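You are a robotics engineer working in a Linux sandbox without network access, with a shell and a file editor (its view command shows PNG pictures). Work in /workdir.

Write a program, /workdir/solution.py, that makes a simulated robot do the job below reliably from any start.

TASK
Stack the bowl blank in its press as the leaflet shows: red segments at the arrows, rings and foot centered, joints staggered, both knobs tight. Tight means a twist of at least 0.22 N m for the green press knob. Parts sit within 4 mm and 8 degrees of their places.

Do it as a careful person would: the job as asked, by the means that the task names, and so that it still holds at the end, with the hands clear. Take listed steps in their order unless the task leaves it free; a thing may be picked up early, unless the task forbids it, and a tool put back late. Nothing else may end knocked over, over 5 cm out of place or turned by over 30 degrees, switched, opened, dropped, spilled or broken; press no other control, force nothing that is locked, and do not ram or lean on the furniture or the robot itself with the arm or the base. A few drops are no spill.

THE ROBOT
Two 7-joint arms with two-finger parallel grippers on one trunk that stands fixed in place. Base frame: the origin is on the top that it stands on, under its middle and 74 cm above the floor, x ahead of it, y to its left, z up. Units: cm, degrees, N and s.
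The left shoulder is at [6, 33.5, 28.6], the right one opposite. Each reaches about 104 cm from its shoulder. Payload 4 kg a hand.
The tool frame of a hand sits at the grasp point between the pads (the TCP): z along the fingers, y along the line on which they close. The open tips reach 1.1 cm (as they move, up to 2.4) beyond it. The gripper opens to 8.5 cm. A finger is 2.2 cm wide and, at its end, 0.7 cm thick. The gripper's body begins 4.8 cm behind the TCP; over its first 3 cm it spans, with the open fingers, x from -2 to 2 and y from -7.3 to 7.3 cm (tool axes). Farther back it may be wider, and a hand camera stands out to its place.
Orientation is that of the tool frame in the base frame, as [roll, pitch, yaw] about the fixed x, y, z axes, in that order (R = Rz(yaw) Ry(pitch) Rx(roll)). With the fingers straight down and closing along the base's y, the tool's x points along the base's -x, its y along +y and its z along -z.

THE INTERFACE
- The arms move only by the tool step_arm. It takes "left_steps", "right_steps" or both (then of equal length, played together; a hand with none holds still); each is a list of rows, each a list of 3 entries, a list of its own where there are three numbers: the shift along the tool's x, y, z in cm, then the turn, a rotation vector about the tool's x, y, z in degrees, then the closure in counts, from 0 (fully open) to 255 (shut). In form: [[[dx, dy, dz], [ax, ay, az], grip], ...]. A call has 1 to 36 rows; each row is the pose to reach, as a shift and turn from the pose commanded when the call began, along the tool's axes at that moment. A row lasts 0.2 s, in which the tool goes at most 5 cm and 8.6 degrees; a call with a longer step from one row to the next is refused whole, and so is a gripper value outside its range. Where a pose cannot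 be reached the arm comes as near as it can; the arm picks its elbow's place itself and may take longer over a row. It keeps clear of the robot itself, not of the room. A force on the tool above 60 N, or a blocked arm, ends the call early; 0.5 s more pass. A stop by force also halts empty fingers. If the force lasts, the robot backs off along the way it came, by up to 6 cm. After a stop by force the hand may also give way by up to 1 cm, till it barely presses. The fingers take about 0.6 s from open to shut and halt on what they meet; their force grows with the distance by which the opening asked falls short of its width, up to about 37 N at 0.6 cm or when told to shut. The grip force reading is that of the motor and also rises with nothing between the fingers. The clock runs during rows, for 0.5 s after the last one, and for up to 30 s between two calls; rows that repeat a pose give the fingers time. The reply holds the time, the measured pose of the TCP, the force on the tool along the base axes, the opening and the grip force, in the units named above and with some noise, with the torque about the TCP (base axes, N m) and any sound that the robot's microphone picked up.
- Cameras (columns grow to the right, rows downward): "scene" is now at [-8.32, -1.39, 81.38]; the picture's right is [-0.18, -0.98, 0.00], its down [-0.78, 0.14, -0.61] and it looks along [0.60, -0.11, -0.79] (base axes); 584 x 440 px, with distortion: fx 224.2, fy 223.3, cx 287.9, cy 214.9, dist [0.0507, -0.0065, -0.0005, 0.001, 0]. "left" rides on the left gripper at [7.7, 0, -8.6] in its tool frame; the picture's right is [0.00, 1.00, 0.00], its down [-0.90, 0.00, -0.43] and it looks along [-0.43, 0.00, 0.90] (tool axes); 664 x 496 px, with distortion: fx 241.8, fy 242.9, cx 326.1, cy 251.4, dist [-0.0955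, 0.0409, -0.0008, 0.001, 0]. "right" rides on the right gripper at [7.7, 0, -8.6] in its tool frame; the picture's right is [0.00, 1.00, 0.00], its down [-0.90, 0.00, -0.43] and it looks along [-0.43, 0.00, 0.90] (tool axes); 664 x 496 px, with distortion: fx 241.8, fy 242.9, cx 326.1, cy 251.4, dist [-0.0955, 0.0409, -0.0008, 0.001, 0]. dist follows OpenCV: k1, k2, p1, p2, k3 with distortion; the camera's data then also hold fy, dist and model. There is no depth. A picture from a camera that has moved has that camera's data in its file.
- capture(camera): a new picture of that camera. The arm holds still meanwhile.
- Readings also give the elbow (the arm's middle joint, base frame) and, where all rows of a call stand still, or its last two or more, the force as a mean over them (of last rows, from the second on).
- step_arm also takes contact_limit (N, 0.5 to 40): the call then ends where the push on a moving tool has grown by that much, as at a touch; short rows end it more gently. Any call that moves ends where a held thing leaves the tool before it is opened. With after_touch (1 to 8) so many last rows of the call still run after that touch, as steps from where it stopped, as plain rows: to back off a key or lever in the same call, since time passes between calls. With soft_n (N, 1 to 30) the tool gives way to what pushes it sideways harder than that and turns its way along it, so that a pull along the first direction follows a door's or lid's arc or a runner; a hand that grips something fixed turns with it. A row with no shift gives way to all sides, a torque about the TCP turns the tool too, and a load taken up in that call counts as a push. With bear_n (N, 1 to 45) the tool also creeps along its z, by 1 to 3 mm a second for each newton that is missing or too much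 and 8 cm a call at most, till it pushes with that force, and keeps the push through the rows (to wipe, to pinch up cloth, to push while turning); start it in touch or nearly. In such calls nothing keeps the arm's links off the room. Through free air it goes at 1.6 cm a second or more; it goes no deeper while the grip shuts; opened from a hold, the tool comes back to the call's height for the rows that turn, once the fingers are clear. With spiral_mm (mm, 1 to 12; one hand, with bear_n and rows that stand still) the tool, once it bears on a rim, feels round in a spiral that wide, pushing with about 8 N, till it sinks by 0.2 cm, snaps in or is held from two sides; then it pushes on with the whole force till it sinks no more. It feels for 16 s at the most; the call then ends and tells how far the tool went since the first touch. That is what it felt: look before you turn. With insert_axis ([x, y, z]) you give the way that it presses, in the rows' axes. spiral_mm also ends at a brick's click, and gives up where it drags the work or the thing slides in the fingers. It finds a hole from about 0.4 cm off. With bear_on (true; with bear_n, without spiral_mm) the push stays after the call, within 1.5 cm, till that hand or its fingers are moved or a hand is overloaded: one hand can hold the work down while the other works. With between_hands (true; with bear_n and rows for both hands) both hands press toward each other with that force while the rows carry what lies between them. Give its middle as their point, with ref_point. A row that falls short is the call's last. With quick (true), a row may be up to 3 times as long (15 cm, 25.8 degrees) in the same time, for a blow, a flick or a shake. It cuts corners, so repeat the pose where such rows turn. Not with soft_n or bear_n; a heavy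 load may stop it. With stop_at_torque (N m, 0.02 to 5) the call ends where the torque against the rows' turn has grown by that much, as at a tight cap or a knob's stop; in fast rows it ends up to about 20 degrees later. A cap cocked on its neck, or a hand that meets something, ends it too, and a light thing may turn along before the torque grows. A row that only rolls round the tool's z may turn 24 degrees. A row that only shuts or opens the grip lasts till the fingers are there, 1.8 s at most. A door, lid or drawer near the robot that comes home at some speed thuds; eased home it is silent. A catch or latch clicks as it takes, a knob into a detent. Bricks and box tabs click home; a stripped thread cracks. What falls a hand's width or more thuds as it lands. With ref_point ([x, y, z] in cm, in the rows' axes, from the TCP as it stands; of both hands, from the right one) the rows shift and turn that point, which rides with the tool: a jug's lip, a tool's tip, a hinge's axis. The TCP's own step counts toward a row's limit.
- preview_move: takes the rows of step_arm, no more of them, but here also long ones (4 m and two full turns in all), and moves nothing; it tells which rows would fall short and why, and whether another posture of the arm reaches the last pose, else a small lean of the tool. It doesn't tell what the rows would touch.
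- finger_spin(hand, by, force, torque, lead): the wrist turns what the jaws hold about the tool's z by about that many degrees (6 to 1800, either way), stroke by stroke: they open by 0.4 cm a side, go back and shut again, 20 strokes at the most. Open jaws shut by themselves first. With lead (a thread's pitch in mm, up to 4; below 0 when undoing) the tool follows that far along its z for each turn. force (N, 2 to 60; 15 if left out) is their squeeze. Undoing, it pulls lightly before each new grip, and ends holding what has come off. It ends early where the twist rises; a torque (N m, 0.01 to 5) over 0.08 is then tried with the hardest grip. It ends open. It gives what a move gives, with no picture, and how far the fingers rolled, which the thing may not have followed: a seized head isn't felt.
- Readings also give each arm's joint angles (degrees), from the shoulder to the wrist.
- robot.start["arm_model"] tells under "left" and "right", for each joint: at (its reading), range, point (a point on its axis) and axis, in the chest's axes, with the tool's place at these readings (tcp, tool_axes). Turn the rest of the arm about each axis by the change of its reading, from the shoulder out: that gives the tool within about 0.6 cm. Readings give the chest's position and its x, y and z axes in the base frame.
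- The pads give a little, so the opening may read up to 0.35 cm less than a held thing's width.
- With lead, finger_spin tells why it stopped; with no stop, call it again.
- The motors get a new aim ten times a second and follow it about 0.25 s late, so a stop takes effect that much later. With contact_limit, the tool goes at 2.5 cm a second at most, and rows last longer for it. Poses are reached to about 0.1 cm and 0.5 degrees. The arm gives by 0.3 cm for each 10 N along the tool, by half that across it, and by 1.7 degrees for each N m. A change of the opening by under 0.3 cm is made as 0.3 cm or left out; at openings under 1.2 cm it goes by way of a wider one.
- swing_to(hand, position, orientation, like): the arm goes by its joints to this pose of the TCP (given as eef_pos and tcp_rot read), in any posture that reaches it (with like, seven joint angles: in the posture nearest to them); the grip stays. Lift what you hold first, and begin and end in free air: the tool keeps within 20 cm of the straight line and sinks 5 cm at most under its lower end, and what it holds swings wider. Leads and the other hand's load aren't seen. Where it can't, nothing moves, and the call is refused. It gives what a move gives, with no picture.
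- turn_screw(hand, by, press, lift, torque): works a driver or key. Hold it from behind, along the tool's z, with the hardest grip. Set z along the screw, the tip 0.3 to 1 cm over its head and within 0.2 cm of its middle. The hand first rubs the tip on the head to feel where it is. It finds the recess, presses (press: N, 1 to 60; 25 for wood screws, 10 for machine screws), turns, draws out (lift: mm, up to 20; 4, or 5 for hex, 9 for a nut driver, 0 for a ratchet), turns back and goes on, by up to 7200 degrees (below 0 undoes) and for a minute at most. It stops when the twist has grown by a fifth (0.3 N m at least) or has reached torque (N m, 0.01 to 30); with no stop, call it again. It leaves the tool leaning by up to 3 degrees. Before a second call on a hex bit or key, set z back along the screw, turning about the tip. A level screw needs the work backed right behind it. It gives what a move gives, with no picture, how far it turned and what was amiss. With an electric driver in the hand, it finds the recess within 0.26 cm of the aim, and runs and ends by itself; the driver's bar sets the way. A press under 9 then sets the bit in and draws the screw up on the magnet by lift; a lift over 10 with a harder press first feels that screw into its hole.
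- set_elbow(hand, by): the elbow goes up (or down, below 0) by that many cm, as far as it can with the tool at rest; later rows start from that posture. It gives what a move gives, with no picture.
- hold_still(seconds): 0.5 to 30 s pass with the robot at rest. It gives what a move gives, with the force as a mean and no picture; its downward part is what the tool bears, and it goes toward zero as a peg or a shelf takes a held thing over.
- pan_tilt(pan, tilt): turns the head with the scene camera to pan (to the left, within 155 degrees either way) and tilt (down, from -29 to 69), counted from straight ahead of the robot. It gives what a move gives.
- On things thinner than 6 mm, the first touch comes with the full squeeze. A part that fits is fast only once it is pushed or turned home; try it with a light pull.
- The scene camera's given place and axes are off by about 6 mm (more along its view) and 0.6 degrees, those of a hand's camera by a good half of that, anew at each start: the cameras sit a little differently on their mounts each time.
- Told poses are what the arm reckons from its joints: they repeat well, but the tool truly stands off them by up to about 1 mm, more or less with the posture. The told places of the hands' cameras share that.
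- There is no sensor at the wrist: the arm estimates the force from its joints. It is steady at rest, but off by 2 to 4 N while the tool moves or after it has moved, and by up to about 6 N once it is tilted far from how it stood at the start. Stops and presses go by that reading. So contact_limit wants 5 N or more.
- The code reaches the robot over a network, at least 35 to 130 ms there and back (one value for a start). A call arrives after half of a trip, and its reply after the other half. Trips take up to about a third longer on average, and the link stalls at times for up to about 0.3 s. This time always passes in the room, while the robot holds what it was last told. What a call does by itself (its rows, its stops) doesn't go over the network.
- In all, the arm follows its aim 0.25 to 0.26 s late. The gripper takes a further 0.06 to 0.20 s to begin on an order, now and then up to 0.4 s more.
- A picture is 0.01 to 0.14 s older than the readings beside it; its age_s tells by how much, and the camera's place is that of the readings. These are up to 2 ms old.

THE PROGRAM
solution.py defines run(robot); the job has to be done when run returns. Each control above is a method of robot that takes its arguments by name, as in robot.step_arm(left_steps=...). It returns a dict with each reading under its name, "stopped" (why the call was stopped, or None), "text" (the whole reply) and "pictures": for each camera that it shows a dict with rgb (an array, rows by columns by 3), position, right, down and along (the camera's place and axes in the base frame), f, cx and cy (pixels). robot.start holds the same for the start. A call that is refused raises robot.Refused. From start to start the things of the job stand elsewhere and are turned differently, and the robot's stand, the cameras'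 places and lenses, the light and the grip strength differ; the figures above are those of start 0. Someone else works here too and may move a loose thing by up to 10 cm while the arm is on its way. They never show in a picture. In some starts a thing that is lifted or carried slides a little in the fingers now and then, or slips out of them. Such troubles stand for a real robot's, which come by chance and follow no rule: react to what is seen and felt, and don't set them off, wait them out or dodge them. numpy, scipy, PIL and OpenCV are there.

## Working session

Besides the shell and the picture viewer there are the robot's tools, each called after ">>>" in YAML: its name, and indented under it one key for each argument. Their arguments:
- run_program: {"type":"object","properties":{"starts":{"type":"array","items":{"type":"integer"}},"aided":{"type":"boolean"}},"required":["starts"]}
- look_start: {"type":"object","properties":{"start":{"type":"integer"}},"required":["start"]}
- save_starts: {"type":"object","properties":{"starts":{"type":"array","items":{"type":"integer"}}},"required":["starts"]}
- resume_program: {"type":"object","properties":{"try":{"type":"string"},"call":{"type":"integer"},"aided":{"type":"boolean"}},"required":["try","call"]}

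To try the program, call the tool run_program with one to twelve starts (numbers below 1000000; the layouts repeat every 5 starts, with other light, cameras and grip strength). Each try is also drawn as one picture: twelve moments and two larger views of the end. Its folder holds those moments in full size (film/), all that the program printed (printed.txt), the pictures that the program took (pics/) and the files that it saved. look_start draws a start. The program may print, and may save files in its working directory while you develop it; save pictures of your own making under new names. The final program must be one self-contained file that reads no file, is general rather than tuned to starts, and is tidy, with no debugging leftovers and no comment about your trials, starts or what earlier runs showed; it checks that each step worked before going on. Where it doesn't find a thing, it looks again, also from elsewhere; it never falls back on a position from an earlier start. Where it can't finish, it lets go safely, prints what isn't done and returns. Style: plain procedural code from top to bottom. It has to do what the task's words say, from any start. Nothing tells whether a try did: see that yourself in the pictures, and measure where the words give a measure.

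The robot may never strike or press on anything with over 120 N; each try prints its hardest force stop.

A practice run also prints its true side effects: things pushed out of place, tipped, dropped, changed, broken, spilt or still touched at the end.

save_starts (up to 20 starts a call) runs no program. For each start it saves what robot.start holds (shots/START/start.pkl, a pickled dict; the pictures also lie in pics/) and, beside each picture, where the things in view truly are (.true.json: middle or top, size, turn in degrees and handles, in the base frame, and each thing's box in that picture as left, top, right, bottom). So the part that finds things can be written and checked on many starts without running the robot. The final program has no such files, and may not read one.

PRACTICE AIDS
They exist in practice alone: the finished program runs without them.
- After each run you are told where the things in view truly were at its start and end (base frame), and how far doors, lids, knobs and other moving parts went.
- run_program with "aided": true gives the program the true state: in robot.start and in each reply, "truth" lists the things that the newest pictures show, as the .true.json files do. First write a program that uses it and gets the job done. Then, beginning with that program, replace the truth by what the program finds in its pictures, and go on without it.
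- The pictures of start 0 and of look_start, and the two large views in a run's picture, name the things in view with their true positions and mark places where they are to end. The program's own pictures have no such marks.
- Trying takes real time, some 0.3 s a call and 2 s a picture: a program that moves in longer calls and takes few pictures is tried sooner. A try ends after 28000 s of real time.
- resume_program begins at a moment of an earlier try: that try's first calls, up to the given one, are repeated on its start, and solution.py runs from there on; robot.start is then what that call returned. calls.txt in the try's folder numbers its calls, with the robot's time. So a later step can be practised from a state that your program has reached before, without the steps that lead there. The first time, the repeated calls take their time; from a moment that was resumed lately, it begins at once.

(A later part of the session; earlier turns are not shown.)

```bash
cd /workdir && cat src/d_find.py src/z_debug.py dev/build.py dev/resume.py dev/ed.py
```

```text
# ---------------------------------------------------------------- finding the things

GOOD_FIT = 0.85


def views_over(spots, height=TRAVEL_Z + 2, turns=(0, 120, -120)):
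    """New views, two from each pose: over each spot in turn, and then again with the camera on another side."""
    for turn, spot in itertools.product(turns, spots):
        options = []
        for hand, extra_turn, tilt in itertools.product(HANDS, (0, 30, -30), (20, 10, 35)):
            tool = pointing((*spot[:2], height), bearing(hand, pointing(spot, 0)) + turn + extra_turn, tilt)
            cost = strain(hand, tool) + 3 * (hand in state["parked"]) + 0.01 * abs(extra_turn) + 0.02 * abs(tilt - 20)
            options.append((cost, hand, tool))
        for cost, hand, tool in sorted(options, key=lambda option: option[0])[:4]:
            if cost > 8:
                break
            make_room(hand)
            if reach_cost(hand, [tool]) < RULED_OUT and clear_of_robot(hand, tool) and travel(hand, tool):
                look(hand)
                move(hand, tool @ pose((0, 6, 0)))
                look(hand)
                yield state["views"][-2:]
                break


def spot_in(view):
    """Where the view's middle meets the bench."""
    camera = camera_of(view)
    return camera[:3, 3] + camera[:3, 2] * camera[2, 3] / max(-camera[2, 2], 0.5)


def find_press():
    """The pose of the press, from the first views or else from new ones over the bench."""
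    ahead = [np.array([45, y, 0]) for y in (0, -25, 25)]
    for views in itertools.chain([state["views"][::-1]], views_over(ahead, 36, (0, 90))):
        for view in views:
            fits = [fit("press", guess, [view], np.array([2, 2, 1, 1, 1, 20]))
                    for guess in candidates(view, "press", 0, spot_in(view), 40, 4)]
            place, share = max(fits, key=lambda f: f[1], default=(None, 0))
            if share > 0.8:
                return level(*place[:2, 3], 0, yaw_of(place))
    raise RuntimeError("the press was not found")


def calibrate_hand(hand):
    """Views the empty press from several sides to learn the camera's mount and its colour cast."""
    make_room(hand)
    for _ in range(3):
        centre, views = state["press"][:3, 3], []
        along = bearing(hand, pointing(centre, 0))
        order = np.sign(wrapped(heading(state["aim"][hand]) - along))
        for turn, tilt in ((110, 0), (40, 30), (-40, 0), (-110, 30)):
            if travel(hand, pointing((*centre[:2], TRAVEL_Z), along + order * turn, tilt)):
                views.append(look(hand))
        press, share = calibrate(views, state["press"]) if len(views) > 2 else (None, 0)
        log("calibrated", hand, show(press), share, state["mount"][hand][:3, 3], turn_of(state["mount"][hand]))  #D
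        if share > GOOD_FIT:
            red, blue, green = SHAPES["press"]["colours"][0]
            colours = [colour_at(view, mapped(press, SHAPES["press"]["face"])) for view in views]
            state["press"], state["tint"][hand] = press, np.nanmedian(colours, 0) - (red, blue, np.log(green + 4))
            return
        log("NOTE calibration again")  #D
        state["mount"][hand], state["views"] = np.eye(4), views
        state["press"] = find_press()
    raise RuntimeError("the press could not be measured")


def arrow_angles(views):
    """The directions of the three arrows, in the frame of the press."""
    def redness(angle):
        points = mapped(state["press"] @ level(0, 0, FENCE_TOP, angle), [(3.1, 0.3, 0), (3.1, -0.3, 0), (3.8, 0, 0)])
        colours = np.array([colour_at(view, points) for view in views])
        return np.nanmean(colours[:, 0] + 0.5 * colours[:, 1])

    scores = np.array([redness(angle) for angle in range(0, 360, 30)])
    first = int(np.argmax(scores.reshape(3, 4).min(0)))
    log("arrows", scores, first * 30)  #D
    if not scores[first::4].min() > np.median(scores) + 0.1:
        raise RuntimeError("the arrows of the press were not seen")
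    return 30 * first + np.array([0, 120, 240])


def colour_seen(kind, points, views, others):
    """The colour that the views show at the points, or None if a thing of this kind can't have it."""
    colours = np.array([colour_at(view, points, others) for view in views])
    colours = colours[np.isfinite(colours).all(1)]
    return np.median(colours, 0) if len(colours) and np.median(colour_miss(kind, colours)) < 5 else None


def on_mat(kind, place):
    """The pose set level onto the mat, if it is nearly there; else None."""
    for twin in twins(kind):
        if lean_of(place @ twin) < 7 and abs((place @ twin)[2, 3] - MAT_TOP) < 0.3:
            return level(*middle(kind, place)[:2], MAT_TOP, yaw_of(place @ twin))
    return None


def borne_out(kind, place, first, others):
    """The part that the first view shows on the mat at this place, if other recent views agree on it; else None."""
    outline = mapped(place, SHAPES[kind]["outline"][:, :3])
    views = [first] + [view for view in state["views"] if view is not first and in_sight(view, outline, others).mean() > 0.6]
    place, share = fit(kind, place, views, ON_FLOOR, others, NEAR)
    sight = camera_of(first)[:3, 3] - mapped(place, (0, 0, SHAPES[kind]["height"]))
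    lower, higher = (shifted(place, sight * rise / sight[2]) for rise in (-MAT_TOP, MAT_TOP))
    if share < 0.9 and any(fit(kind, other, views, ON_FLOOR, others, NEAR)[1] > share + 0.08 for other in (lower, higher)):
        log("   other floor", kind, show(place), "%.2f" % share)  #D
        return None
    checks = [(view, *fit(kind, place, [view], np.array([0.2, 0.2, 0.1, 0.3, 0.3, 2]), others, NEAR)) for view in views]
    agreeing = [(view, at) for view, at, share in checks if share > GOOD_FIT]
    views = [view for view, _ in agreeing]
    if not any(apart(camera_of(views[0]), camera_of(view)) > 4 for view in views):
        return None
    share = np.mean([share for *_, share in checks])
    colour = colour_seen(kind, mapped(place, SHAPES[kind]["face"]), views, others)
    place = on_mat(kind, min(agreeing, key=lambda pair: apart(camera_of(pair[0]), place))[1])
    log("   checks", kind, show(place), np.array([c[2] for c in checks]), colour)  #D
    if share < GOOD_FIT or colour is None or place is None:
        return None
    return dict(kind=kind, pose=place, share=share, colour=colour, astray=False)


def misses(part):
    """The poses in which a hand has failed to take a part where this one lies."""
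    return [tool for place, tool in state["misses"] if apart(place, part["pose"]) < 1]


def discover(kind, views):
    """Adds the parts of a kind that stand on the mat in these views, until all are known."""
    def free(place):
        return not any(overlapping(kind, place, *thing) for thing in surroundings())

    fixed = [("press", state["press"])] + stacked()
    for view in views:
        if not lacking(kind):
            return
        fits = [fit(kind, guess, [view], others=fixed, reaches=NEAR)
                for guess in candidates(view, kind, MAT_TOP, spot_in(view), 40, 2 + 2 * PARTS[kind]) if free(guess)]
        finds = [borne_out(kind, place, view, fixed) for place, share in fits if share > GOOD_FIT - 0.1]
        for part in sorted(filter(None, finds), key=lambda part: -part["share"]):
            if lacking(kind) and free(part["pose"]) and len(misses(part)) < 4:
                state["loose"].append(part)
                log("found", kind, show(part["pose"]), "%.2f" % part["share"], part["colour"])  #D
                if all(apart(part["pose"], spot) > 3 for _, spot in state["spots"]):
                    state["spots"].append((kind, part["pose"]))


def rummage(kind, views, spot, least):
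    """Adds the parts of a kind that lie round the spot in any pose, as views from all sides show, until all are known."""
    def known(place):
        return any(np.linalg.norm(middle(kind, place) - middle(kind, at)) < 1 if other == kind
                   else overlapping(kind, place, other, at) for other, at in surroundings())

    if not lacking(kind):
        return
    clues = [clues_in(view, kind, surroundings()) for view in views]
    tried = [at[:2, 3] for other, at in surroundings() if other == kind]
    guesses = [guess for view in views for guess in candidates(view, kind, BOARD_TOP - 0.6, spot, 28, 2 + 2 * PARTS[kind])]
    for guess in sorted(guesses, key=lambda guess: np.linalg.norm(guess[:2, 3] - spot[:2])):
        if not lacking(kind) or any(np.linalg.norm(guess[:2, 3] - other) < 1.5 for other in tried):
            continue
        tried.append(guess[:2, 3])
        useful = [clue for clue in clues if in_sight(clue["view"], mapped(guess, core(kind)), surroundings()).mean() > 0.6]
        if len(useful) < 3:
            continue
        place, share = fit_any_pose(kind, guess, useful, surroundings())
        if share > 0.7: log("   any pose", kind, show(place), middle(kind, place), "%.2f" % share, len(useful), known(place))  #D
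        if share > least and not known(place):
            upright = on_mat(kind, place)
            points = mapped(place, core(kind)) if upright is None else mapped(upright, SHAPES[kind]["face"])
            colour = colour_seen(kind, points, views, surroundings())
            part = dict(kind=kind, pose=place if upright is None else upright, colour=colour, astray=upright is None)
            if colour is not None and len(misses(part)) < 4:
                state["loose"].append(part)
                log("NOTE rummaged", kind, show(part["pose"]), middle(kind, place), "%.2f" % share, part["astray"])  #D


def spots_for(kind):
    """Where a part of the kind may be: where one was last seen, near others, and at the places of the work."""
    places = state["last seen"].get(kind, []) + [part["pose"] for part in loose(kind)] + [state["press"]]
    spots = []
    for place in places + [spot for _, spot in state["spots"]]:
        if all(np.linalg.norm((place[:3, 3] - other)[:2]) > 14 for other in spots):
            spots.append(place[:3, 3])
    return spots


def take_in(views):
    for kind in PARTS:
        discover(kind, views)


def survey(kind):
    """Looks for parts of a kind until all are known: in the latest views, from over each spot, and from all round it."""
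    discover(kind, state["views"][::-1])
    tour = views_over(spots_for(kind), turns=(0,))
    while lacking(kind) and (views := next(tour, None)):
        take_in(views)
    for least in (GOOD_FIT, GOOD_FIT - 0.06):
        for spot in spots_for(kind):
            if lacking(kind):
                views = sum(views_over([spot]), [])
                take_in(views)
                rummage(kind, views, spot, least)
    if lacking(kind):
        raise RuntimeError(f"a {kind} was not found")


def of_wood(wood):
    """The loose segments of this wood. As the light varies, the woods are told apart by ranking them."""
    wanted = [other for _, other, _ in vacant()]
    ranked = sorted(loose("segment"), key=lambda part: 1.5 * part["colour"][0] - part["colour"][2])
    others = sorted(ranked[wanted.count("pale"):], key=lambda part: -part["colour"][0] - 0.3 * part["colour"][2])
    return {"pale": ranked[:wanted.count("pale")], "red": others[:wanted.count("red")], "dark": others[wanted.count("red"):]}[wood]


def refit_press(view, held=()):
    """Updates the pose of the press from the view. Gives the pose as this very view has it, or None."""
    def fitted(guess):
        others = [(kind, guess @ place) for kind, place in state["stack"]] + list(held)
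        return fit("press", guess, [view], np.array([1, 1, 0.1, 0.3, 0.3, 5]), others)

    press, share = fitted(state["press"])
    log("press", show(press), "%.2f" % share)  #D
    if share < 0.6:
        guesses = candidates(view, "press", 0, state["press"][:3, 3], 14, 6)
        turns = [wrapped(yaw_of(guess) - yaw_of(state["press"]), 180) for guess in guesses]
        fits = [fitted(level(*guess[:3, 3], yaw_of(state["press"]) + turn)) for guess, turn in zip(guesses, turns)]
        press, share = max(fits + [(press, share)], key=lambda f: f[1])
        log("NOTE press again", show(press), "%.2f" % share)  #D
        if share < 0.6:
            return None
    state["press"] = level(*press[:2, 3], 0, yaw_of(press))
    return press


np.set_printoptions(suppress=True, precision=2, linewidth=250)
def log(*a):
    with open("log.txt", "a") as f: print("[%s %.0fs]" % (state.get("calls", 0), state["readings"].get("time", 0)), *a, file=f)
    if str(a[0])[:4] in ("PLAC", "NOTE"): print(*a)
def show(T): return None if T is None else '(%.2f %.2f %.2f | yaw %.1f lean %.1f)' % (*T[:3, 3], yaw_of(T), lean_of(T))
def extra(reply):
    return " | ".join(l for l in reply["text"].split("\n") if l and not l.startswith(("time", "left_", "right_", "chest", "head")) and "joints allow" not in l)
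def checkpoint():
    import pickle
    pickle.dump({k: v for k, v in state.items() if k not in ("robot", "views", "readings")}, open("state_%03d.pkl" % state["calls"], "wb"))
def keep_view(view):
    import pickle
    with open("views.pkl", "ab") as f: pickle.dump(dict({k: v for k, v in view.items() if k != "image"}, call=state["calls"], mount=state["mount"][view["hand"]], tint=state["tint"][view["hand"]], press=state.get("press"), stack=list(state["stack"]), held={h: dict(v) for h, v in state["held"].items()}, loose=[(p["kind"], p["pose"]) for p in state["loose"]]), f)
import glob,sys,re
final=len(sys.argv)>1 and sys.argv[1]=='final'
s=''.join(open(f).read() for f in sorted(glob.glob('/workdir/src/[a-e]_*.py')))
if final: s=''.join(l for l in s.splitlines(True) if not l.rstrip().endswith('#D'))
else: s+=open('/workdir/src/z_debug.py').read()
for f in sys.argv[1:]:
    if f.endswith('.py'): s+='\n\n'+open(f).read()
compile(s,'solution.py','exec'); open('/workdir/solution.py','w').write(s); print(len(s.splitlines()),'lines')
"""python3 dev/resume.py runs/DIR CALL [extra.py] : builds a solution.py that goes on from a checkpoint"""
import sys,base64,subprocess
d,n=sys.argv[1],int(sys.argv[2])
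b=base64.b64encode(open(f'{d}/state_{n:03d}.pkl','rb').read()).decode()
body=open(sys.argv[3]).read() if len(sys.argv)>3 else 'def go_on():\n    build(state.get("arrows", np.array([30,150,270])))\n'
open('/tmp/res.py','w').write(f'''{body}
def run(robot):
    import pickle, base64
    state.update(pickle.loads(base64.b64decode("{b}")))
    state.update(robot=robot, views=[], readings={{}})
    call("hold_still", seconds=0.5)
    go_on()
''')
subprocess.run(['python3','dev/build.py','/tmp/res.py'])
def sub(path, old, new, count=1):
    s=open(path).read()
    assert s.count(old)>=1, (path, old[:60])
    assert count!=1 or s.count(old)==1, (path, 'many', old[:60])
    open(path,'w').write(s.replace(old,new))
def cut(path, start, end, new=''):
    s=open(path).read(); i=s.index(start); j=s.index(end,i) if end else len(s)
    open(path,'w').write(s[:i]+new+s[j:])
A,B,C,D,T=['/workdir/src/'+f for f in ('a_shapes.py','b_vision.py','c_motion.py','d_find.py','e_task.py')]
```

```bash
cd /workdir && sed -n 1,330p src/e_task.py
```

```text
# ---------------------------------------------------------------- choosing how to hold a part

# A knob is turned in strokes, each of which begins with the wrist wound back.
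STROKE, WOUND_BACK = 160, 80


def grips(point, width, depth, sides, tilts):
    """Ways to hold a part across this width, with the tips so deep below the point. Earlier tilts are better."""
    result = []
    for side, (rank, tilt) in itertools.product(sides, enumerate(tilts)):
        lean = np.radians(abs(tilt))
        back = tip_length(width) + (1.1 * np.sin(lean) - depth) / np.cos(lean)
        result.append(dict(tool=pointing(point, side, tilt) @ pose((0, 0, -back)), width=width, cost=0.5 * rank))
    return result


def grips_round(point, closing, width, angles=np.arange(0, 360, 22.5)):
    """Ways to hold a part at a point from all round the axis along which the jaws close, more or less deeply."""
    axis = pose(point, {"x": (0, 0, 90), "y": (0, 0, 0), "z": (90, 0, 0)}[closing])
    return [dict(tool=axis @ pointing((0, 0, 0), side, angle) @ pose((0, 0, beyond - tip_length(width))), width=width, cost=cost)
            for side in (0, 180) for angle in angles for beyond, cost in ((0.6, 0), (0, 0.7), (-0.4, 2))]


# The grips by which parts go into the press, and those by which they may be moved about on the bench.
GRIPS = {
    "segment": grips((0, 0, 2.2), 2.4, 1.42, (90, -90), (30, 20, 10, 0, 40)),
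    "large ring": grips((5.9, 0, 1.8), 2.6, 1.6, (90, -90), (10, 0)),
    "small ring": grips((4.5, 0, 1.8), 3.0, 1.6, (90, -90), (10, 0)),
    "foot": grips((0, 0, 2.8), 4.4, 1.4, (0,), (10, 0, 20)),
    "bar": grips((0, 0, 2.2), 3.6, 2.0, (0,), (25, 35, 15)),
    "knob": grips((0, 0, 2.5), 3.75, 2.0, (0,), (0,)),
}
ODD_GRIPS = {
    "segment": [grip for closing, width in (("x", 2.4), ("y", 4.0), ("z", 2.2)) for grip in grips_round((0, 0, 1.1), closing, width)],
    "large ring": grips_round((5.9, 0, 0.95), "x", 2.6, (-20, 0, 20)),
    "small ring": grips_round((4.5, 0, 0.95), "x", 3.0, (-20, 0, 20)),
    "foot": grips_round((0, 0, 2.35), "y", 4.4, (-20, 0, 20)),
    "bar": [grip for x in (0, -4, 4) for grip in grips_round((x, 0, 1.1), "y", 3.6, range(-40, 41, 20))
            + grips_round((x, 0, 1.1), "z", 2.2, range(-40, 41, 20))],
    "knob": grips_round((0, 0, 2.45), "y", 3.75) + grips_round((0, 0, 2.45), "x", 4.1),
}
# A part that can't be set upright in one go is first let go with one of these directions downward.
HALFWAY = {"segment": [(1, 0, 0), (-1, 0, 0), (-0.26, 0.97, 0)], "knob": [(0, 1, 0)], "bar": [(0, 0.77, -0.64), (0, -0.77, -0.64)]}


def hold_costs(kind, places, choices, play, things, avoid=()):
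    """The cost of holding a part: by hand, by grip, and by which of the places it is taken to have."""
    points, solids = cloud(things), bodies(things)
    costs = np.full((len(HANDS), len(choices), len(places)), float(RULED_OUT))
    for g, p in np.ndindex(costs.shape[1:]):
        tool = places[p] @ choices[g]["tool"]
        if tool[2, 2] > -0.45 or abs(tool[2, 1]) > 0.7 or any(np.linalg.norm(difference(tool, other)) < 7 for other in avoid):
            continue
        for h, hand in enumerate(HANDS):
            costs[h, g, p] = (strain(hand, tool) + 0.5 * strain(hand, raised(tool, TRAVEL_Z)) + 3 * abs(tool[2, 1])
                              + 0.002 * abs(wrapped(heading(tool) - heading(state["aim"][hand])))
                              + 0.05 * abs(wrapped(heading(tool) - bearing(hand, tool) - WOUND_BACK)) * (choices is GRIPS["knob"]))
        if costs[:, g, p].min() < RULED_OUT:
            floor = max(MAT_TOP, heights(kind, places[p]).min())
            costs[:, g, p] += crowding(tool, choices[g]["width"] + play, points, solids, floor)
    return costs


def best_choice(costs):
    """The part, goal, hand and grip to use next: the hardest pair of the best matching of parts to goals."""
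    least = costs.min((2, 3)).clip(None, RULED_OUT)
    pairs = [pair for pair in zip(*linear_sum_assignment(least)) if least[pair] < RULED_OUT]
    if not pairs:
        return None
    i, j = max(pairs, key=lambda pair: least[pair] + least[:, pair[1]].min())
    return i, j, *np.unravel_index(costs[i, j].argmin(), costs.shape[2:])


def plan(kind, parts, goals, choices):
    """Chooses a part, a goal, a hand and a grip that the arm can carry out, or gives None.

    Each goal is a list of poses, any of which will do. The fingers open less only where room is short.
    """
    puts = [hold_costs(kind, goal, choices, 0.8, surroundings(*parts)) for goal in goals]
    for play in (1.3, 0.7) if parts and goals else ():
        picks = [hold_costs(kind, part["pose"] @ twins(kind), choices, play + 0.3, surroundings(part), misses(part))
                 for part in parts]
        further = np.zeros((len(parts), len(goals), 1, 1)) + [
            [grip["cost"] + 2 * (hand in state["parked"]) for grip in choices] for hand in HANDS]
        rehearsed = set()
        while choice := best_choice(further + [[pick.min(2) + put.min(2) for put in puts] for pick in picks]):
            i, j, h, g = choice
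            p, q = picks[i][h, g].argmin(), puts[j][h, g].argmin()
            grasp = twins(kind)[p] @ choices[g]["tool"]
            if choice not in rehearsed:
                rehearsed.add(choice)
                further[choice] += max(0, reach_cost(HANDS[h], [parts[i]["pose"] @ grasp, goals[j][q] @ choices[g]["tool"]]) - 3)
                log("  try", kind, show(parts[i]["pose"]), show(goals[j][q]), HANDS[h], g, "cost %.1f %.1f further %.1f" % (picks[i][h, g, p], puts[j][h, g, q], further[choice]))  #D
                continue
            make_room(HANDS[h])
            if clear_of_robot(HANDS[h], parts[i]["pose"] @ grasp):
                log("PLAN", kind, show(parts[i]["pose"]), show(goals[j][q]), HANDS[h], g, play, "cost %.1f %.1f further %.1f" % (picks[i][h, g, p], puts[j][h, g, q], further[choice]), len(rehearsed))  #D
                return dict(part=parts[i], index=j, goal=goals[j][q], hand=HANDS[h], grip=choices[g], grasp=grasp, play=play)
            picks[i][h, g, p] = RULED_OUT
            rehearsed -= {(i, other, h, g) for other in range(len(goals))}
    return None


# ---------------------------------------------------------------- picking and placing

HOVER_FIT = 0.72


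def lost_at(kind, place):
    """Notes where a search for the kind should begin; older views no longer count."""
    state["last seen"][kind], state["views"] = [place], []


def holding(hand):
    return abs(reading(hand, "width") - state["held"][hand]["width"] + 0.1) < 0.45


def let_go(hand, play=0.8):
    held = state["held"].pop(hand, None)
    set_opening(hand, min(WIDE, (held["width"] if held else reading(hand, "width")) + play))
    move(hand, shifted(state["aim"][hand], (0, 0, 5)), 1.5)


def sight_loose(hand, part):
    """The pose of a loose part as seen from close by. None if it isn't there."""
    view, kind, others = look(hand), part["kind"], surroundings(part)
    slack = np.array([0.2, 0.2, 0.2, 2, 2, 2]) if part["astray"] else ON_FLOOR
    place, share = fit(kind, part["pose"], [view], slack, others)
    if share < 0.9:
        steps = np.arange(-0.9, 1, 0.3) / (1 + part["astray"])
        guesses = [nudged(part["pose"], np.array([x, y, 0, 0, 0, yaw])) for x in steps for y in steps for yaw in (-6, 0, 6)]
        place, share = max((place, share), best_fit(kind, part["pose"], guesses, view, slack, others), key=lambda f: f[1])
    log("pick", kind, show(place), "%.2f" % share, "moved", place[:3, 3] - part["pose"][:3, 3])  #D
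    if share < HOVER_FIT or colour_seen(kind, mapped(place, core(kind)), [view], others) is None:
        return None
    return place if part["astray"] else on_mat(kind, place)


def pick(job):
    """Takes a loose part, coming from above in the plane of the pads. Tells whether the hand now holds it."""
    hand, part, grasp, grip = job["hand"], job["part"], job["grasp"], job["grip"]
    kind, tool = part["kind"], part["pose"] @ grasp
    up = ((0, 0, 1) - tool[2, 1] * tool[:3, 1]) * (min(np.ptp(heights(kind, part["pose"])), 3.5) + 0.5)
    state["opening"][hand] = grip["width"] + job["play"]
    state["misses"].append((part["pose"], tool))
    if not reach(hand, shifted(tool, up + (0, 0, 1.3)), tool):
        return False
    place = sight_loose(hand, part)
    state["loose"] = loose_but([part])
    lost_at(kind, part["pose"])
    if place is None:
        log("NOTE not there", kind, show(part["pose"]))  #D
        return False
    move(hand, shifted(place @ grasp, up), touching=True)
    state["held"][hand] = dict(kind=kind, width=grip["width"], pose=inverse(grip["tool"]), slid=False,
                               origin=place @ grasp @ inverse(grip["tool"]))
    if move(hand, place @ grasp, 0.5, contact_limit=10):
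        set_opening(hand, grip["width"] - 0.9)
        if holding(hand):
            state["misses"].pop()
            return True
    log("NOTE grasp failed", kind, extra(state["readings"])[:60], reading(hand, "width"))  #D
    let_go(hand, job["play"])
    return False


def held_pose(hand, tool):
    return tool @ state["held"][hand]["pose"]


def tool_for(hand, place):
    return place @ inverse(state["held"][hand]["pose"])


def gap_above(hand, place):
    return held_pose(hand, measured(hand))[2, 3] - place[2, 3]


def sight_held(hand):
    """Measures how the part sits in the hand: as before, or slid along the pads and turned between them."""
    view, held = look(hand), state["held"][hand]
    kind, tool = held["kind"], view["tool"]
    part, share = fit(kind, tool @ held["pose"], [view], np.array([0.1, 0.1, 0.02, 0.3, 0.3, 0.7]), reaches=NEAR)
    closing = np.abs(inverse(held["pose"])[:3, 1]) > 0.7
    for turns, give in (((0,), 0.7), ((-10, -5, 0, 5, 10), 6)):
        if share < 0.88:
            guesses = [tool @ pose((x, 0, z), (0, turn, 0)) @ held["pose"]
                       for x in np.arange(-0.9, 1, 0.3) for z in np.arange(-0.3, 1.9, 0.3) for turn in turns]
            slack = np.r_[np.where(closing, 0.1, 0.4), np.where(closing, give, 0.5)]
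            slid, slid_share = best_fit(kind, part, guesses, view, slack)
            log("slide? %.2f %.2f" % (share, slid_share))  #D
            if slid_share > share + 0.12:
                part, share, held["slid"] = slid, slid_share, True
                log("NOTE slid", kind, "%.2f" % share, (inverse(tool) @ part @ inverse(held["pose"]))[:3, 3], turn_of(inverse(tool) @ part @ inverse(held["pose"])))  #D
    change = inverse(tool @ held["pose"]) @ part  #D
    log("held", kind, show(part), "%.2f" % share, "change", change[:3, 3], turn_of(change))  #D
    if share > 0.55:
        held["pose"] = inverse(tool) @ part
    return view, share > 0.55


def lower(hand, place, start):
    """Lowers the held part from start cm above the place. Gives how far above it the part came to rest."""
    goal = tool_for(hand, place)
    move(hand, shifted(goal, (0, 0, start)), 0.6, touching=True)
    move(hand, shifted(goal, (0, 0, -0.12 - 0.2 * state["held"][hand]["slid"])), 0.15, touching=True, contact_limit=7)
    log("lowered: gap %.2f" % gap_above(hand, place))  #D
    return gap_above(hand, place)


def set_down(hand, place):
    """Takes the held part to this place, or else straight down, and lets go of it once it rests.

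    If the part has fallen, it may have upset others, so all that was known of them is in doubt.
    """
    kind, goal = state["held"][hand]["kind"], tool_for(hand, place)
    if holding(hand):
        log("NOTE set down", kind, show(place))  #D
        reach(hand, shifted(goal, (0, 0, 4.5)), goal)
    if holding(hand):
        move(hand, raised(state["aim"][hand], goal[2, 3] - 1.5), 0.25, touching=True, contact_limit=6)
    else:
        log("NOTE LOST", kind, show(measured(hand)))  #D
        state["loose"], state["in doubt"] = [], True
    lost_at(kind, measured(hand))
    let_go(hand, 1.2)


def lying(kind, down):
    """The pose of a part on a floor at the origin, with this direction of its own downward."""
    place = pose(turn=Rotation.align_vectors([(0, 0, -1)], [down])[0].as_rotvec(degrees=True))
    return shifted(place, (*-middle(kind, place)[:2], -heights(kind, place).min()))


def move_aside(part):
    """Sets a part that lies awkwardly on a free spot where one as large has lain. Tells whether it tried."""
    kind, points = part["kind"], cloud(surroundings(part))[:, :2]
    spots = [spot for other, spot in state["spots"]
             if radius_of(other) >= radius_of(kind) and (part["astray"] or apart(spot, part["pose"]) > 2)
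             and np.linalg.norm(points - spot[:2, 3], axis=1).min() > radius_of(kind) + 1.2]
    spots.sort(key=lambda spot: 0.03 * apart(spot, part["pose"])
               + min(strain(hand, pointing(spot[:3, 3], bearing(hand, pointing(spot[:3, 3], 0)))) for hand in HANDS))
    for downs in ([(0, 0, -1)], HALFWAY.get(kind, [])):
        goals = [[spot @ turn @ lying(kind, down) for turn in turned(30)] for spot in spots[:3] for down in downs]
        job = plan(kind, [part], goals, ODD_GRIPS[kind])
        log("NOTE move aside", kind, show(part["pose"]), len(spots), downs[:1], bool(job))  #D
        if job:
            if pick(job):
                set_down(job["hand"], job["goal"])
                state["misses"] = []
            return True
    return False


def clear_the_way(parts):
    """Moves the highest of these parts aside or, if none can be taken, a loose thing that lies next to one."""
    def distance(other):
        return min(apart(other["pose"], part["pose"]) - radius_of(part["kind"]) for part in parts) - radius_of(other["kind"])

    for hand in HANDS:
        park(hand)
    parts = sorted(parts, key=lambda part: -middle(part["kind"], part["pose"])[2])
    neighbours = sorted((other for other in loose_but(parts) if distance(other) < 3), key=distance)
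    if not any(move_aside(part) for part in parts + neighbours):
        state["loose"], state["views"], state["misses"] = [], [], []


def put_segment(hand, place):
    """Brings a held segment into the groove from outside, like a wedge between its neighbours."""
    outside = tool_for(hand, place @ pose((0.35, 0, 0)))
    move(hand, shifted(outside, (0, 0, 2.6)), touching=True)
    return move(hand, shifted(outside, (0, 0, 0.9)), 0.3, touching=True, contact_limit=7) and lower(hand, place, 0.9) < 0.4


def put_flat(hand, place):
    return lower(hand, place, 0.5) < 0.5


def put_bar(hand, place):
    return lower(hand, place, ROD_TOP + 0.3 - place[2, 3]) < 0.6


def put_knob(hand, place):
    """Sets the held knob over the tip of its rod and turns it until the thread holds against a light pull."""
    tip = raised(place, ROD_TOP)
    move(hand, shifted(tool_for(hand, tip), (0, 0, 0.3)), touching=True)
    move(hand, shifted(tool_for(hand, tip), (0, 0, -0.8)), 0.1, touching=True, contact_limit=6)
    log("knob touch %.2f" % gap_above(hand, tip))  #D
    if gap_above(hand, tip) > -0.17:
        return False
    sunk = held_pose(hand, measured(hand))
    follow(hand, [tool_for(hand, sunk @ level(0, 0, 0, -angle)) for angle in range(8, STROKE + 1, 8)], touching=True, bear_n=5)
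    forget_aim(hand)
    turned = state["aim"][hand]
    move(hand, shifted(turned, (0, 0, 0.3)), 0.1, touching=True)
    log("knob pull %.2f" % apart(measured(hand), turned))  #D
    caught = measured(hand)[2, 3] - turned[2, 3] < 0.17
    move(hand, turned, touching=True)
    return caught


# ---------------------------------------------------------------- turning the knobs

KNOB_GRIP = GRIPS["knob"][0]
# The twist asked of a knob, in N m: the 0.22 of the task, and a margin for the error of the arm's estimate.
TWIST = 0.35


def knob_on_rod(hand, seat):
    """The pose of the knob on this rod, from a new view, and its height above its seat."""
    view = look(hand)
    refit_press(view, [("knob", state["press"] @ seat)])
    guesses = [state["press"] @ seat @ level(0, 0, z, yaw) for z in (-0.3, 0, 0.3, 0.6, 0.9) for yaw in range(0, 60, 10)]
    place, share = best_fit("knob", state["press"] @ seat, guesses, view, np.array([0.3, 0.3, 0.3, 1, 1, 20]))
    log("knob seen", show(inverse(state["press"]) @ place), "%.2f" % share)  #D
    if share < 0.6:
        raise RuntimeError("a knob is not seen on its rod")
    return level(*place[:3, 3], yaw_of(place)), place[2, 3] - seat[2, 3]


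def twist(hand, angle, step, **options):
    """Rolls the hand clockwise, following the thread. Tells whether it got all the way."""
    angles = np.linspace(0, angle, int(np.ceil(abs(angle) / step)) + 1)[1:]
    lead = THREAD_MM / 3600 * (angle > 0)
    return follow(hand, [state["aim"][hand] @ pose((0, 0, lead * a), (0, 0, a)) for a in angles], touching=True, **options)


def take_knob(hand, knob):
```

```bash
cd /workdir && sed -n 330,600p src/e_task.py; cat dev/simplan.py dev/drop.py
```

```text
def take_knob(hand, knob):
    """Grips the knob by two pairs of lobes, with the wrist wound back for a stroke."""
    width = KNOB_GRIP["width"]
    if state["opening"][hand] < width + 1.4:
        set_opening(hand, width + 1.4)
    along = bearing(hand, state["aim"][hand])
    wanted = along + WOUND_BACK + wrapped(yaw_of(knob) - along - WOUND_BACK, 60)
    twist(hand, wrapped(heading(state["aim"][hand]) - along) - (wanted - along), 14)
    lift_elbow(hand, 4)
    if not move(hand, level(*knob[:3, 3], wanted) @ KNOB_GRIP["tool"], 0.5, contact_limit=12):
        return False
    set_opening(hand, width - 0.8)
    return abs(reading(hand, "width") - width) < 0.35


def knob_in_hand(hand):
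    return level(*(state["aim"][hand] @ inverse(KNOB_GRIP["tool"]))[:3, 3], heading(state["aim"][hand]))


def run_down(hand, seat):
    """Screws a started knob down until it touches the bar, or is about to."""
    resisted = False
    for _ in range(8):
        set_opening(hand, KNOB_GRIP["width"] + 1.4)
        knob, height = knob_on_rod(hand, seat)
        strokes = round(height / (THREAD_MM / 10) * 360 / STROKE)
        if strokes < 1 or resisted and height < 0.2:
            return
        for _ in range(min(strokes, 8)):
            resisted = not (take_knob(hand, knob) and twist(hand, STROKE, 14, stop_at_torque=0.55))
            if resisted:
                break
            knob = knob_in_hand(hand)
    if height > 0.4:
        raise RuntimeError("a knob does not run down its rod")


def torque_after(hand, angle):
    twist(hand, angle, 3)
    return reading(hand, "ft_torque")[2]


def wind_up(hand, knob, idle):
    """Turns a gripped knob on in short steps, by one stroke at most. Gives how far it went if it ended tight, else None.

    The torque reading errs anew with each step, so several are averaged. A knob that stands
    fast also shows in jaws that are pried open, or in a press that begins to turn along.
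    """
    felt, turned_by, width, press = [], 0, reading(hand, "width"), state["press"]
    while turned_by < STROKE - 6:
        lately = np.mean(felt[-4:]) if len(felt) > 2 else TWIST
        step = 6 if lately < 0.2 else 2 if felt and felt[-1] > 0.5 else 3
        felt.append(torque_after(hand, step) - idle)
        turned_by += step
        if lately > 0.25 and len(felt) % 5 == 0:
            refit_press(look(hand), [("knob", knob)])
        lag = wrapped(heading(measured(hand)) - heading(state["aim"][hand]))  #D
        log("   twist %.0f T %.2f lag %.2f w %.2f" % (turned_by, felt[-1], lag, reading(hand, "width") - width), "STOP" if state["readings"]["stopped"] else "")  #D
        if (any(np.mean(felt[-count:]) > TWIST + 0.5 / np.sqrt(count) for count in range(1, len(felt) + 1))
                or lately > TWIST and reading(hand, "width") > width + 0.11
                or wrapped(yaw_of(press) - yaw_of(state["press"])) > 2):
            return turned_by
    return None


def tighten(hand, seat):
    """Gives a knob one more stroke. Gives how far it went if it ended tight, else None."""
    make_room(hand)
    state["opening"][hand] = KNOB_GRIP["width"] + 1.4
    above = shifted(state["press"] @ seat @ KNOB_GRIP["tool"], (0, 0, 4.5))
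    if not reach(hand, pointing(above[:3, 3], bearing(hand, above) + WOUND_BACK)):
        raise RuntimeError("a knob could not be reached")
    knob, _ = knob_on_rod(hand, seat)
    idles = [torque_after(hand, 3) for _ in range(6)]
    log("idle", np.array(idles))  #D
    turned_by = wind_up(hand, knob, np.mean(idles)) if take_knob(hand, knob) else None
    log("tighten", turned_by)  #D
    forget_aim(hand)
    let_go(hand, 1.5)
    return turned_by


def clamp():
    """Tightens the knobs in turn, so that the bar stays level, until each has been found tight twice in a row."""
    strokes = []
    for hand, seat in state["knobs"][::-1] * 7:
        strokes.append(tighten(hand, seat))
        if len(strokes) >= 4 and None not in strokes[-4:] and max(strokes[-2:]) < 45:
            return
    raise RuntimeError("the knobs did not come tight")


# ---------------------------------------------------------------- building the stack

def hover_height(kind, seat):
    if kind in ("bar", "knob"):
        return ROD_TOP + 0.7 - seat[2, 3]
    return 2.8 if kind == "segment" else 1.0


def line_up(hand, seat):
    """Looks at the held part and the press, and goes to just above the seat. Gives the seat as seen, or None."""
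    kind = state["held"][hand]["kind"]
    for _ in range(4):
        view, seen = sight_held(hand)
        press = refit_press(view, [(kind, held_pose(hand, view["tool"]))])
        if not seen or press is None or not holding(hand):
            return None
        hover = shifted(tool_for(hand, press @ seat), (0, 0, hover_height(kind, seat)))
        if apart(hover, state["aim"][hand]) < 0.45 and np.linalg.norm(difference(hover, state["aim"][hand])[3:]) < 2:
            return press @ seat
        over = raised(hover, max(hover[2, 3], state["aim"][hand][2, 3]))
        poses = between(state["aim"][hand], over) + between(over, hover, stride=3)
        if max(discomfort(hand, arm) for arm in rehearse(hand, posture_now(hand), poses)) >= RULED_OUT:
            log("NOTE line up out of reach")  #D
            return None
        follow(hand, poses)
    return None


def deliver(hand, seat):
    """Carries the held part to its seat and puts it in. Tells whether it is in; if not, the hand ends empty."""
    kind = state["held"][hand]["kind"]
    put = {"segment": put_segment, "bar": put_bar, "knob": put_knob}.get(kind, put_flat)
    goal = tool_for(hand, state["press"] @ seat)
    if reach(hand, shifted(goal, (0, 0, hover_height(kind, seat) + 1.5)), goal):
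        for offset in [(0, 0), (0.1, 0), (-0.1, 0), (0, 0.1), (0, -0.1)]:
            place = line_up(hand, seat)
            if place is None:
                break
            if put(hand, place @ pose((*offset, 0))) and holding(hand):
                return True
            log("NOTE put failed", kind, offset)  #D
            move(hand, shifted(state["aim"][hand], (0, 0, hover_height(kind, seat) - gap_above(hand, place))), 1)
    set_down(hand, state["held"][hand]["origin"])
    return False


def sits(view, kind, seat):
    """Whether the view shows a part of the stack in its seat."""
    refit_press(view)
    wanted = state["press"] @ seat
    others = [thing for thing in surroundings() if apart(thing[1], wanted) > 0.1]
    place, share = fit(kind, wanted, [view], np.array([0.5, 0.5, 0.15, 2, 2, 5]), others)
    error = difference(place, wanted)
    log("sits", kind, "%.2f" % share, "error", error)  #D
    return share > 0.7 and np.linalg.norm(error[:2]) < 0.3 and abs(error[2]) < 0.4 and np.linalg.norm(error[3:]) < 5


def review():
    """Looks from all round at the top layer of the stack, and strikes off what isn't in its seat."""
    top = [thing for thing in state["stack"] if thing[0] == state["stack"][-1][0] != "knob"]
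    views = sum(views_over([state["press"][:3, 3]]), []) if top else []
    upset = [thing for thing in top if sum(sits(view, *thing) for view in views) < len(views) / 3]
    log("NOTE review", len(top), [(kind, show(seat)) for kind, seat in upset])  #D
    state["stack"] = [thing for thing in state["stack"] if not any(thing is other for other in upset)]
    state["in doubt"] = bool(upset)
    for kind, seat in upset:
        lost_at(kind, state["press"] @ seat)


def bring(job):
    """Carries out a job that ends at a seat in the press. Tells whether all went well."""
    hand, kind, seat = job["hand"], job["part"]["kind"], inverse(state["press"]) @ job["goal"]
    if not (pick(job) and deliver(hand, seat)):
        return False
    if kind == "knob":
        del state["held"][hand]
        run_down(hand, seat)
        state["knobs"].append((hand, seat))
    let_go(hand)
    state["stack"].append((kind, seat))
    state["in doubt"] = kind != "knob" and not sits(look(hand), kind, seat)
    log("NOTE in doubt" if state["in doubt"] else "placed", kind)  #D
    checkpoint()  #D
    if np.abs(reading(hand, "joint angles")[[2, 4]]).max() > 70:
        park(hand)
    return not state["in doubt"]


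def build():
    """Fills the seats of the design in their order. What has gone astray or is in doubt is seen to first."""
    setbacks = 0
    while steps := vacant():
        kind, wood, _ = steps[0]
        if setbacks > 24:
            raise RuntimeError(f"a {kind} could not be brought to its place")
        if not any(part["astray"] for part in state["loose"]):
            survey(kind)
        astray = [part for part in state["loose"] if part["astray"]]
        if astray:
            clear_the_way(astray)
            setbacks += 1
        elif state["in doubt"]:
            review()
        else:
            parts = of_wood(wood) if wood else loose(kind)
            goals = [state["press"] @ seat @ SHAPES[kind]["alike"] for *sort, seat in steps if sort == [kind, wood]]
            job = plan(kind, [part for part in parts if len(misses(part)) < 2], goals, GRIPS[kind])
            if job is None:
                clear_the_way(parts)
            setbacks += job is None or not bring(job)


# ---------------------------------------------------------------- the job

def design(arrows):
    """The kind, wood and seat of each part, in the order of the leaflet."""
    woods = {"red": arrows, "dark": arrows + 60, "pale": np.r_[arrows + 30, arrows + 90]}
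    steps = [("segment", wood, level(0, 0, 0, angle) @ pose((GROOVE_RADIUS, 0, BOARD_TOP)))
             for wood, angles in woods.items() for angle in angles]
    steps += [("large ring", None, level(0, 0, 4.3, 15)), ("small ring", None, level(0, 0, 6.1)),
              ("foot", None, level(0, 0, 7.9)), ("bar", None, level(0, 0, 10.7))]
    return steps + [("knob", None, level(x, 0, 13.0)) for x in (-ROD_X, ROD_X)]


def begin(robot):
    state.clear()
    state.update({"robot": robot, "readings": dict(robot.start), "chest": pose(robot.start["chest position"]),
                  "views": [], "loose": [], "stack": [], "knobs": [], "spots": [], "misses": [], "parked": set(),
                  "in doubt": False})
    state["chest"][:3, :3] = np.transpose(robot.start["chest axes"])
    for name in ("held", "aim", "aim readings", "arm", "shoulder", "camera on tool", "mount", "tint", "opening", "last seen"):
        state[name] = {}
    for hand in HANDS:
        forget_aim(hand)
        picture = robot.start["pictures"][hand]
        state["arm"][hand] = {name: np.array(value, float) for name, value in robot.start["arm_model"][hand].items()}
        state["shoulder"][hand] = mapped(state["chest"], state["arm"][hand]["point"][1])
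        state["camera on tool"][hand] = inverse(measured(hand)) @ make_view(hand, picture, WIDE)["told"]
        state["mount"][hand], state["tint"][hand], state["opening"][hand] = np.eye(4), np.zeros(3), WIDE
        state["views"].append(make_view(hand, picture, WIDE))


def take_stock():
    """Measures the press and the cameras, reads the arrows, and notes the parts that are in view."""
    first_views = state["views"]
    state["press"] = find_press()
    for hand in ("left", "right"):
        calibrate_hand(hand)
    state["design"] = design(arrow_angles(state["views"][-4:]))
    state["views"] = first_views + state["views"][-8:]
    take_in(state["views"][::-1])
    checkpoint()  #D


def run(robot):
    begin(robot)
    try:
        take_stock()
        build()
        clamp()
        print("The blank is stacked and both knobs are tight.")
    except (RuntimeError, robot.Refused) as trouble:
        print(f"Not finished: {trouble}.")
        for hand in set(HANDS) - state["parked"]:
            if hand in state["held"]:
                set_down(hand, state["held"][hand]["origin"])
            else:
                let_go(hand, 1.4)
    for hand in HANDS:
        park(hand)
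from h import *
import h, sys
n=int(sys.argv[1]); seed=int(sys.argv[2]); rng=np.random.default_rng(seed); quiet=len(sys.argv)>3
s,t=shot(n)
class R:
    class Refused(Exception): pass
    start=s
    def __init__(self): self.q={k:np.array(s[k+'_joint angles'],float) for k in HANDS}; self.worst=[]
    def rep(self,text=''):
        r=dict(stopped=None,text=text)
        for k in HANDS:
            a=posture(k,self.q[k]); r[k+'_joint angles']=self.q[k]; r[k+'_eef_pos']=a['tool'][:3,3]; r[k+'_tcp_rot']=Rotation.from_matrix(a['tool'][:3,:3]).as_euler('xyz',degrees=True); r[k+'_elbow']=np.array([0,0,a['elbow']]); r[k+'_contact_force']=np.zeros(3); r[k+'_width']=state['opening'][k]
        return r
    def step_arm(self,**kw):
        for k in HANDS:
            if k+'_steps' in kw:
                P=[state['aim'][k]@pose(r[0],r[1]) for r in kw[k+'_steps']]
                path=rehearse(k,posture(k,self.q[k]),P+[P[-1]]); self.q[k]=path[-1]['joints']
                self.worst.append((max(discomfort(k,a) for a in path),min(a['elbow'] for a in path)))
        return self.rep()
    def set_elbow(self,hand,by): self.q[hand]=with_high_elbow(hand,posture(hand,self.q[hand]))['joints']; return self.rep()
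    def preview_move(self,**kw): return dict(text='')
    def swing_to(self,hand,position,like,orientation):
        print('SWING',hand,self.q[hand].round())
        T=pose(position); T[:3,:3]=Rotation.from_euler('xyz',orientation,degrees=True).as_matrix()
        self.q[hand]=rehearse(hand,posture(hand,np.array(like,float)),[T]*6)[-1]['joints']; return self.rep()
def log(*a):
    if str(a[0]).startswith(('NOTE',) if quiet else ('PLAN','  tr','NOTE')): print(*a)
h.log=log; h.extra=lambda r:''
r=R(); begin(r); state['readings'].update(r.rep()); [forget_aim(k) for k in HANDS]
names={'large glued ring':'large ring','small glued ring':'small ring','bowl foot':'foot'}
for x in t:
    k=names.get(x['name'],x['name'])
    if k=='bowl press': state['press']=level(*x['centre'][:2],0,x['yaw'])
lg=open(glob.glob(f'/workdir/runs/016_start{ {0:4,1:1,2:2,3:3,4:4}[n%5] }/log.txt')[0]).read()
import re
COL={'red':(0.6,-0.28,4.7),'dark':(0.27,-0.2,4.6),'pale':(0.04,-0.08,5.4)}
for m in re.finditer(r'found ([a-z ]+) \(([-\d.]+) ([-\d.]+) [-\d.]+ \| yaw ([-\d.]+)',lg):
    k=m[1]; c=COL.get(k.split()[0],(0,0,0)); k='segment' if 'segment' in k else k; P=level(float(m[2]),float(m[3]),0.9,float(m[4]))
    if lacking(k) and abs(P[1,3]-8)>2 and not any(overlapping(k,P,*th) for th in surroundings()): state['loose'].append(dict(shape=k,pose=P,colour=np.array(c)+rng.normal(0,.01,3),share=1))
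state['spots']=[(p['shape'],p['pose']) for p in state['loose']]
print({k:lacking(k) for k in PARTS if lacking(k)})
if seed:
    for part in rng.choice(state['loose'],5):
        for _ in range(50):
            P=nudged(part['pose'],np.r_[rng.uniform(-7,7,2),0,0,0,rng.uniform(-180,180) if seed>100 else rng.uniform(-10,10)])
            if np.linalg.norm(cloud([(part['shape'],P)])[:,None,:2]-cloud(surroundings(part))[None,:,:2],axis=2).min()>0.6 and not any(overlapping(part['shape'],P,*th) for th in surroundings(part)) and np.hypot(P[0,3]-6,P[1,3]+33)>10.5: part['pose']=P; break
    if seed>200:
        for part,sh in zip(rng.choice(loose('segment'),3,replace=False),[k for k in SHAPES if k.startswith('segment ')]): part['shape']=sh
h.survey=lambda k:None
def sight(hand,part): return part['pose']
h.sight_loose=sight; h.holding=lambda hand:True
last={}
_pick=pick
def pk(job): last['part']=job['part']; return _pick(job)
h.pick=pk
_sd=set_down
def sd(hand,place):
    _sd(hand,place); state['loose'].append(dict(last['part'],shape=kind_of(last['part']['shape']),pose=place))
h.set_down=sd
def dl(hand,seat):
    g=tool_for(hand,state['press']@seat)
    if not reach(hand,raised(g,21),g): print('NOT REACHED')
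    move(hand,g)
    if not quiet: print('      ',r.q[hand].round())
    return True
h.deliver=dl; h.seated=lambda *a:True; h.run_down=lambda *a:None; h.clamp=lambda:None; h.checkpoint=lambda:None; h.show=show
_cw=clear_the_way
def cw(parts):
    keep=state['loose']; _cw(parts)
    if not state['loose']: raise RuntimeError('no way: '+str([(p['shape'],show(p['pose'])) for p in parts]))
h.clear_the_way=cw
t0=time.time()
try: build(np.array([30,150,270]))
except RuntimeError as e: print('FAIL',e)
w=np.array(r.worst); print(n,seed,'worst',w[:,0].max().round(1),'lowest elbow',w[:,1].min().round(1),'placed',len(state['stack']),'t',round(time.time()-t0))
# practice only: lets go of parts on the way to see how they land
import random, pickle
def drop_one(kind, seat, rng, wood=None):
    recall(kind)
    parts = [p for p in loose(kind) if not p.get("fallen")]
    job = plan(parts, [[state["press"] @ seat @ a for a in SHAPES[kind]["alike"]]], GRIPS[kind], 80 if kind == "knob" else None)
    if not job or not pick(job):
        print("no pick", kind); return
    hand = job["hand"]
    goal = tool_for(hand, job["goal"])
    way = easiest_route(hand, posture_now(hand), state["aim"][hand], raised(goal, TRAVEL_Z + 1), goal)
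    poses = way["poses"]
    n = rng.randint(3, min(len(poses), 30))
    poses = (poses + [poses[-1]] * 3)[:n + 3]
    rows = rows_for(hand, poses)
    for r in rows[hand + "_steps"][n:]: r[2] = max(0, r[2] - 40)
    call("step_arm", **rows)
    forget_aim(hand); del state["held"][hand]
    state["opening"][hand] = 8.5
    where = measured(hand)
    first = state["calls"]
    tour = views_over([where[:3, 3]])
    for views in tour: pass
    truth = call("capture", camera="scene")["truth"]
    truths = {}
    with open("drops.pkl", "ab") as f: pickle.dump(dict(kind=kind, first=first, last=state["calls"], where=where, truth=truth, seen=state.pop("truths")), f)
    print("NOTE drop", kind, n, len(way["poses"]), show(where))
    state["views"] = []
_call = call
def call(control, **a):
    r = _call(control, **a)
    if control == "capture": state.setdefault("truths", {})[state["calls"]] = r.get("truth")
    return r
def build(arrows):
    rng = random.Random(int(state["press"][0, 3] * 1000))
    install("segment", groove_seats(arrows), "red")
    for seat in groove_seats(np.r_[arrows + 60, arrows + 30, arrows + 90]): drop_one("segment", seat, rng)
    for kind, seat in [("knob", level(-ROD_X, 0, 13)), ("knob", level(ROD_X, 0, 13)), ("foot", level(0, 0, 7.9)), ("small ring", level(0, 0, 6.1)), ("large ring", level(0, 0, 4.3, 15)), ("bar", level(0, 0, 10.7))]:
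        drop_one(kind, seat, rng)
```

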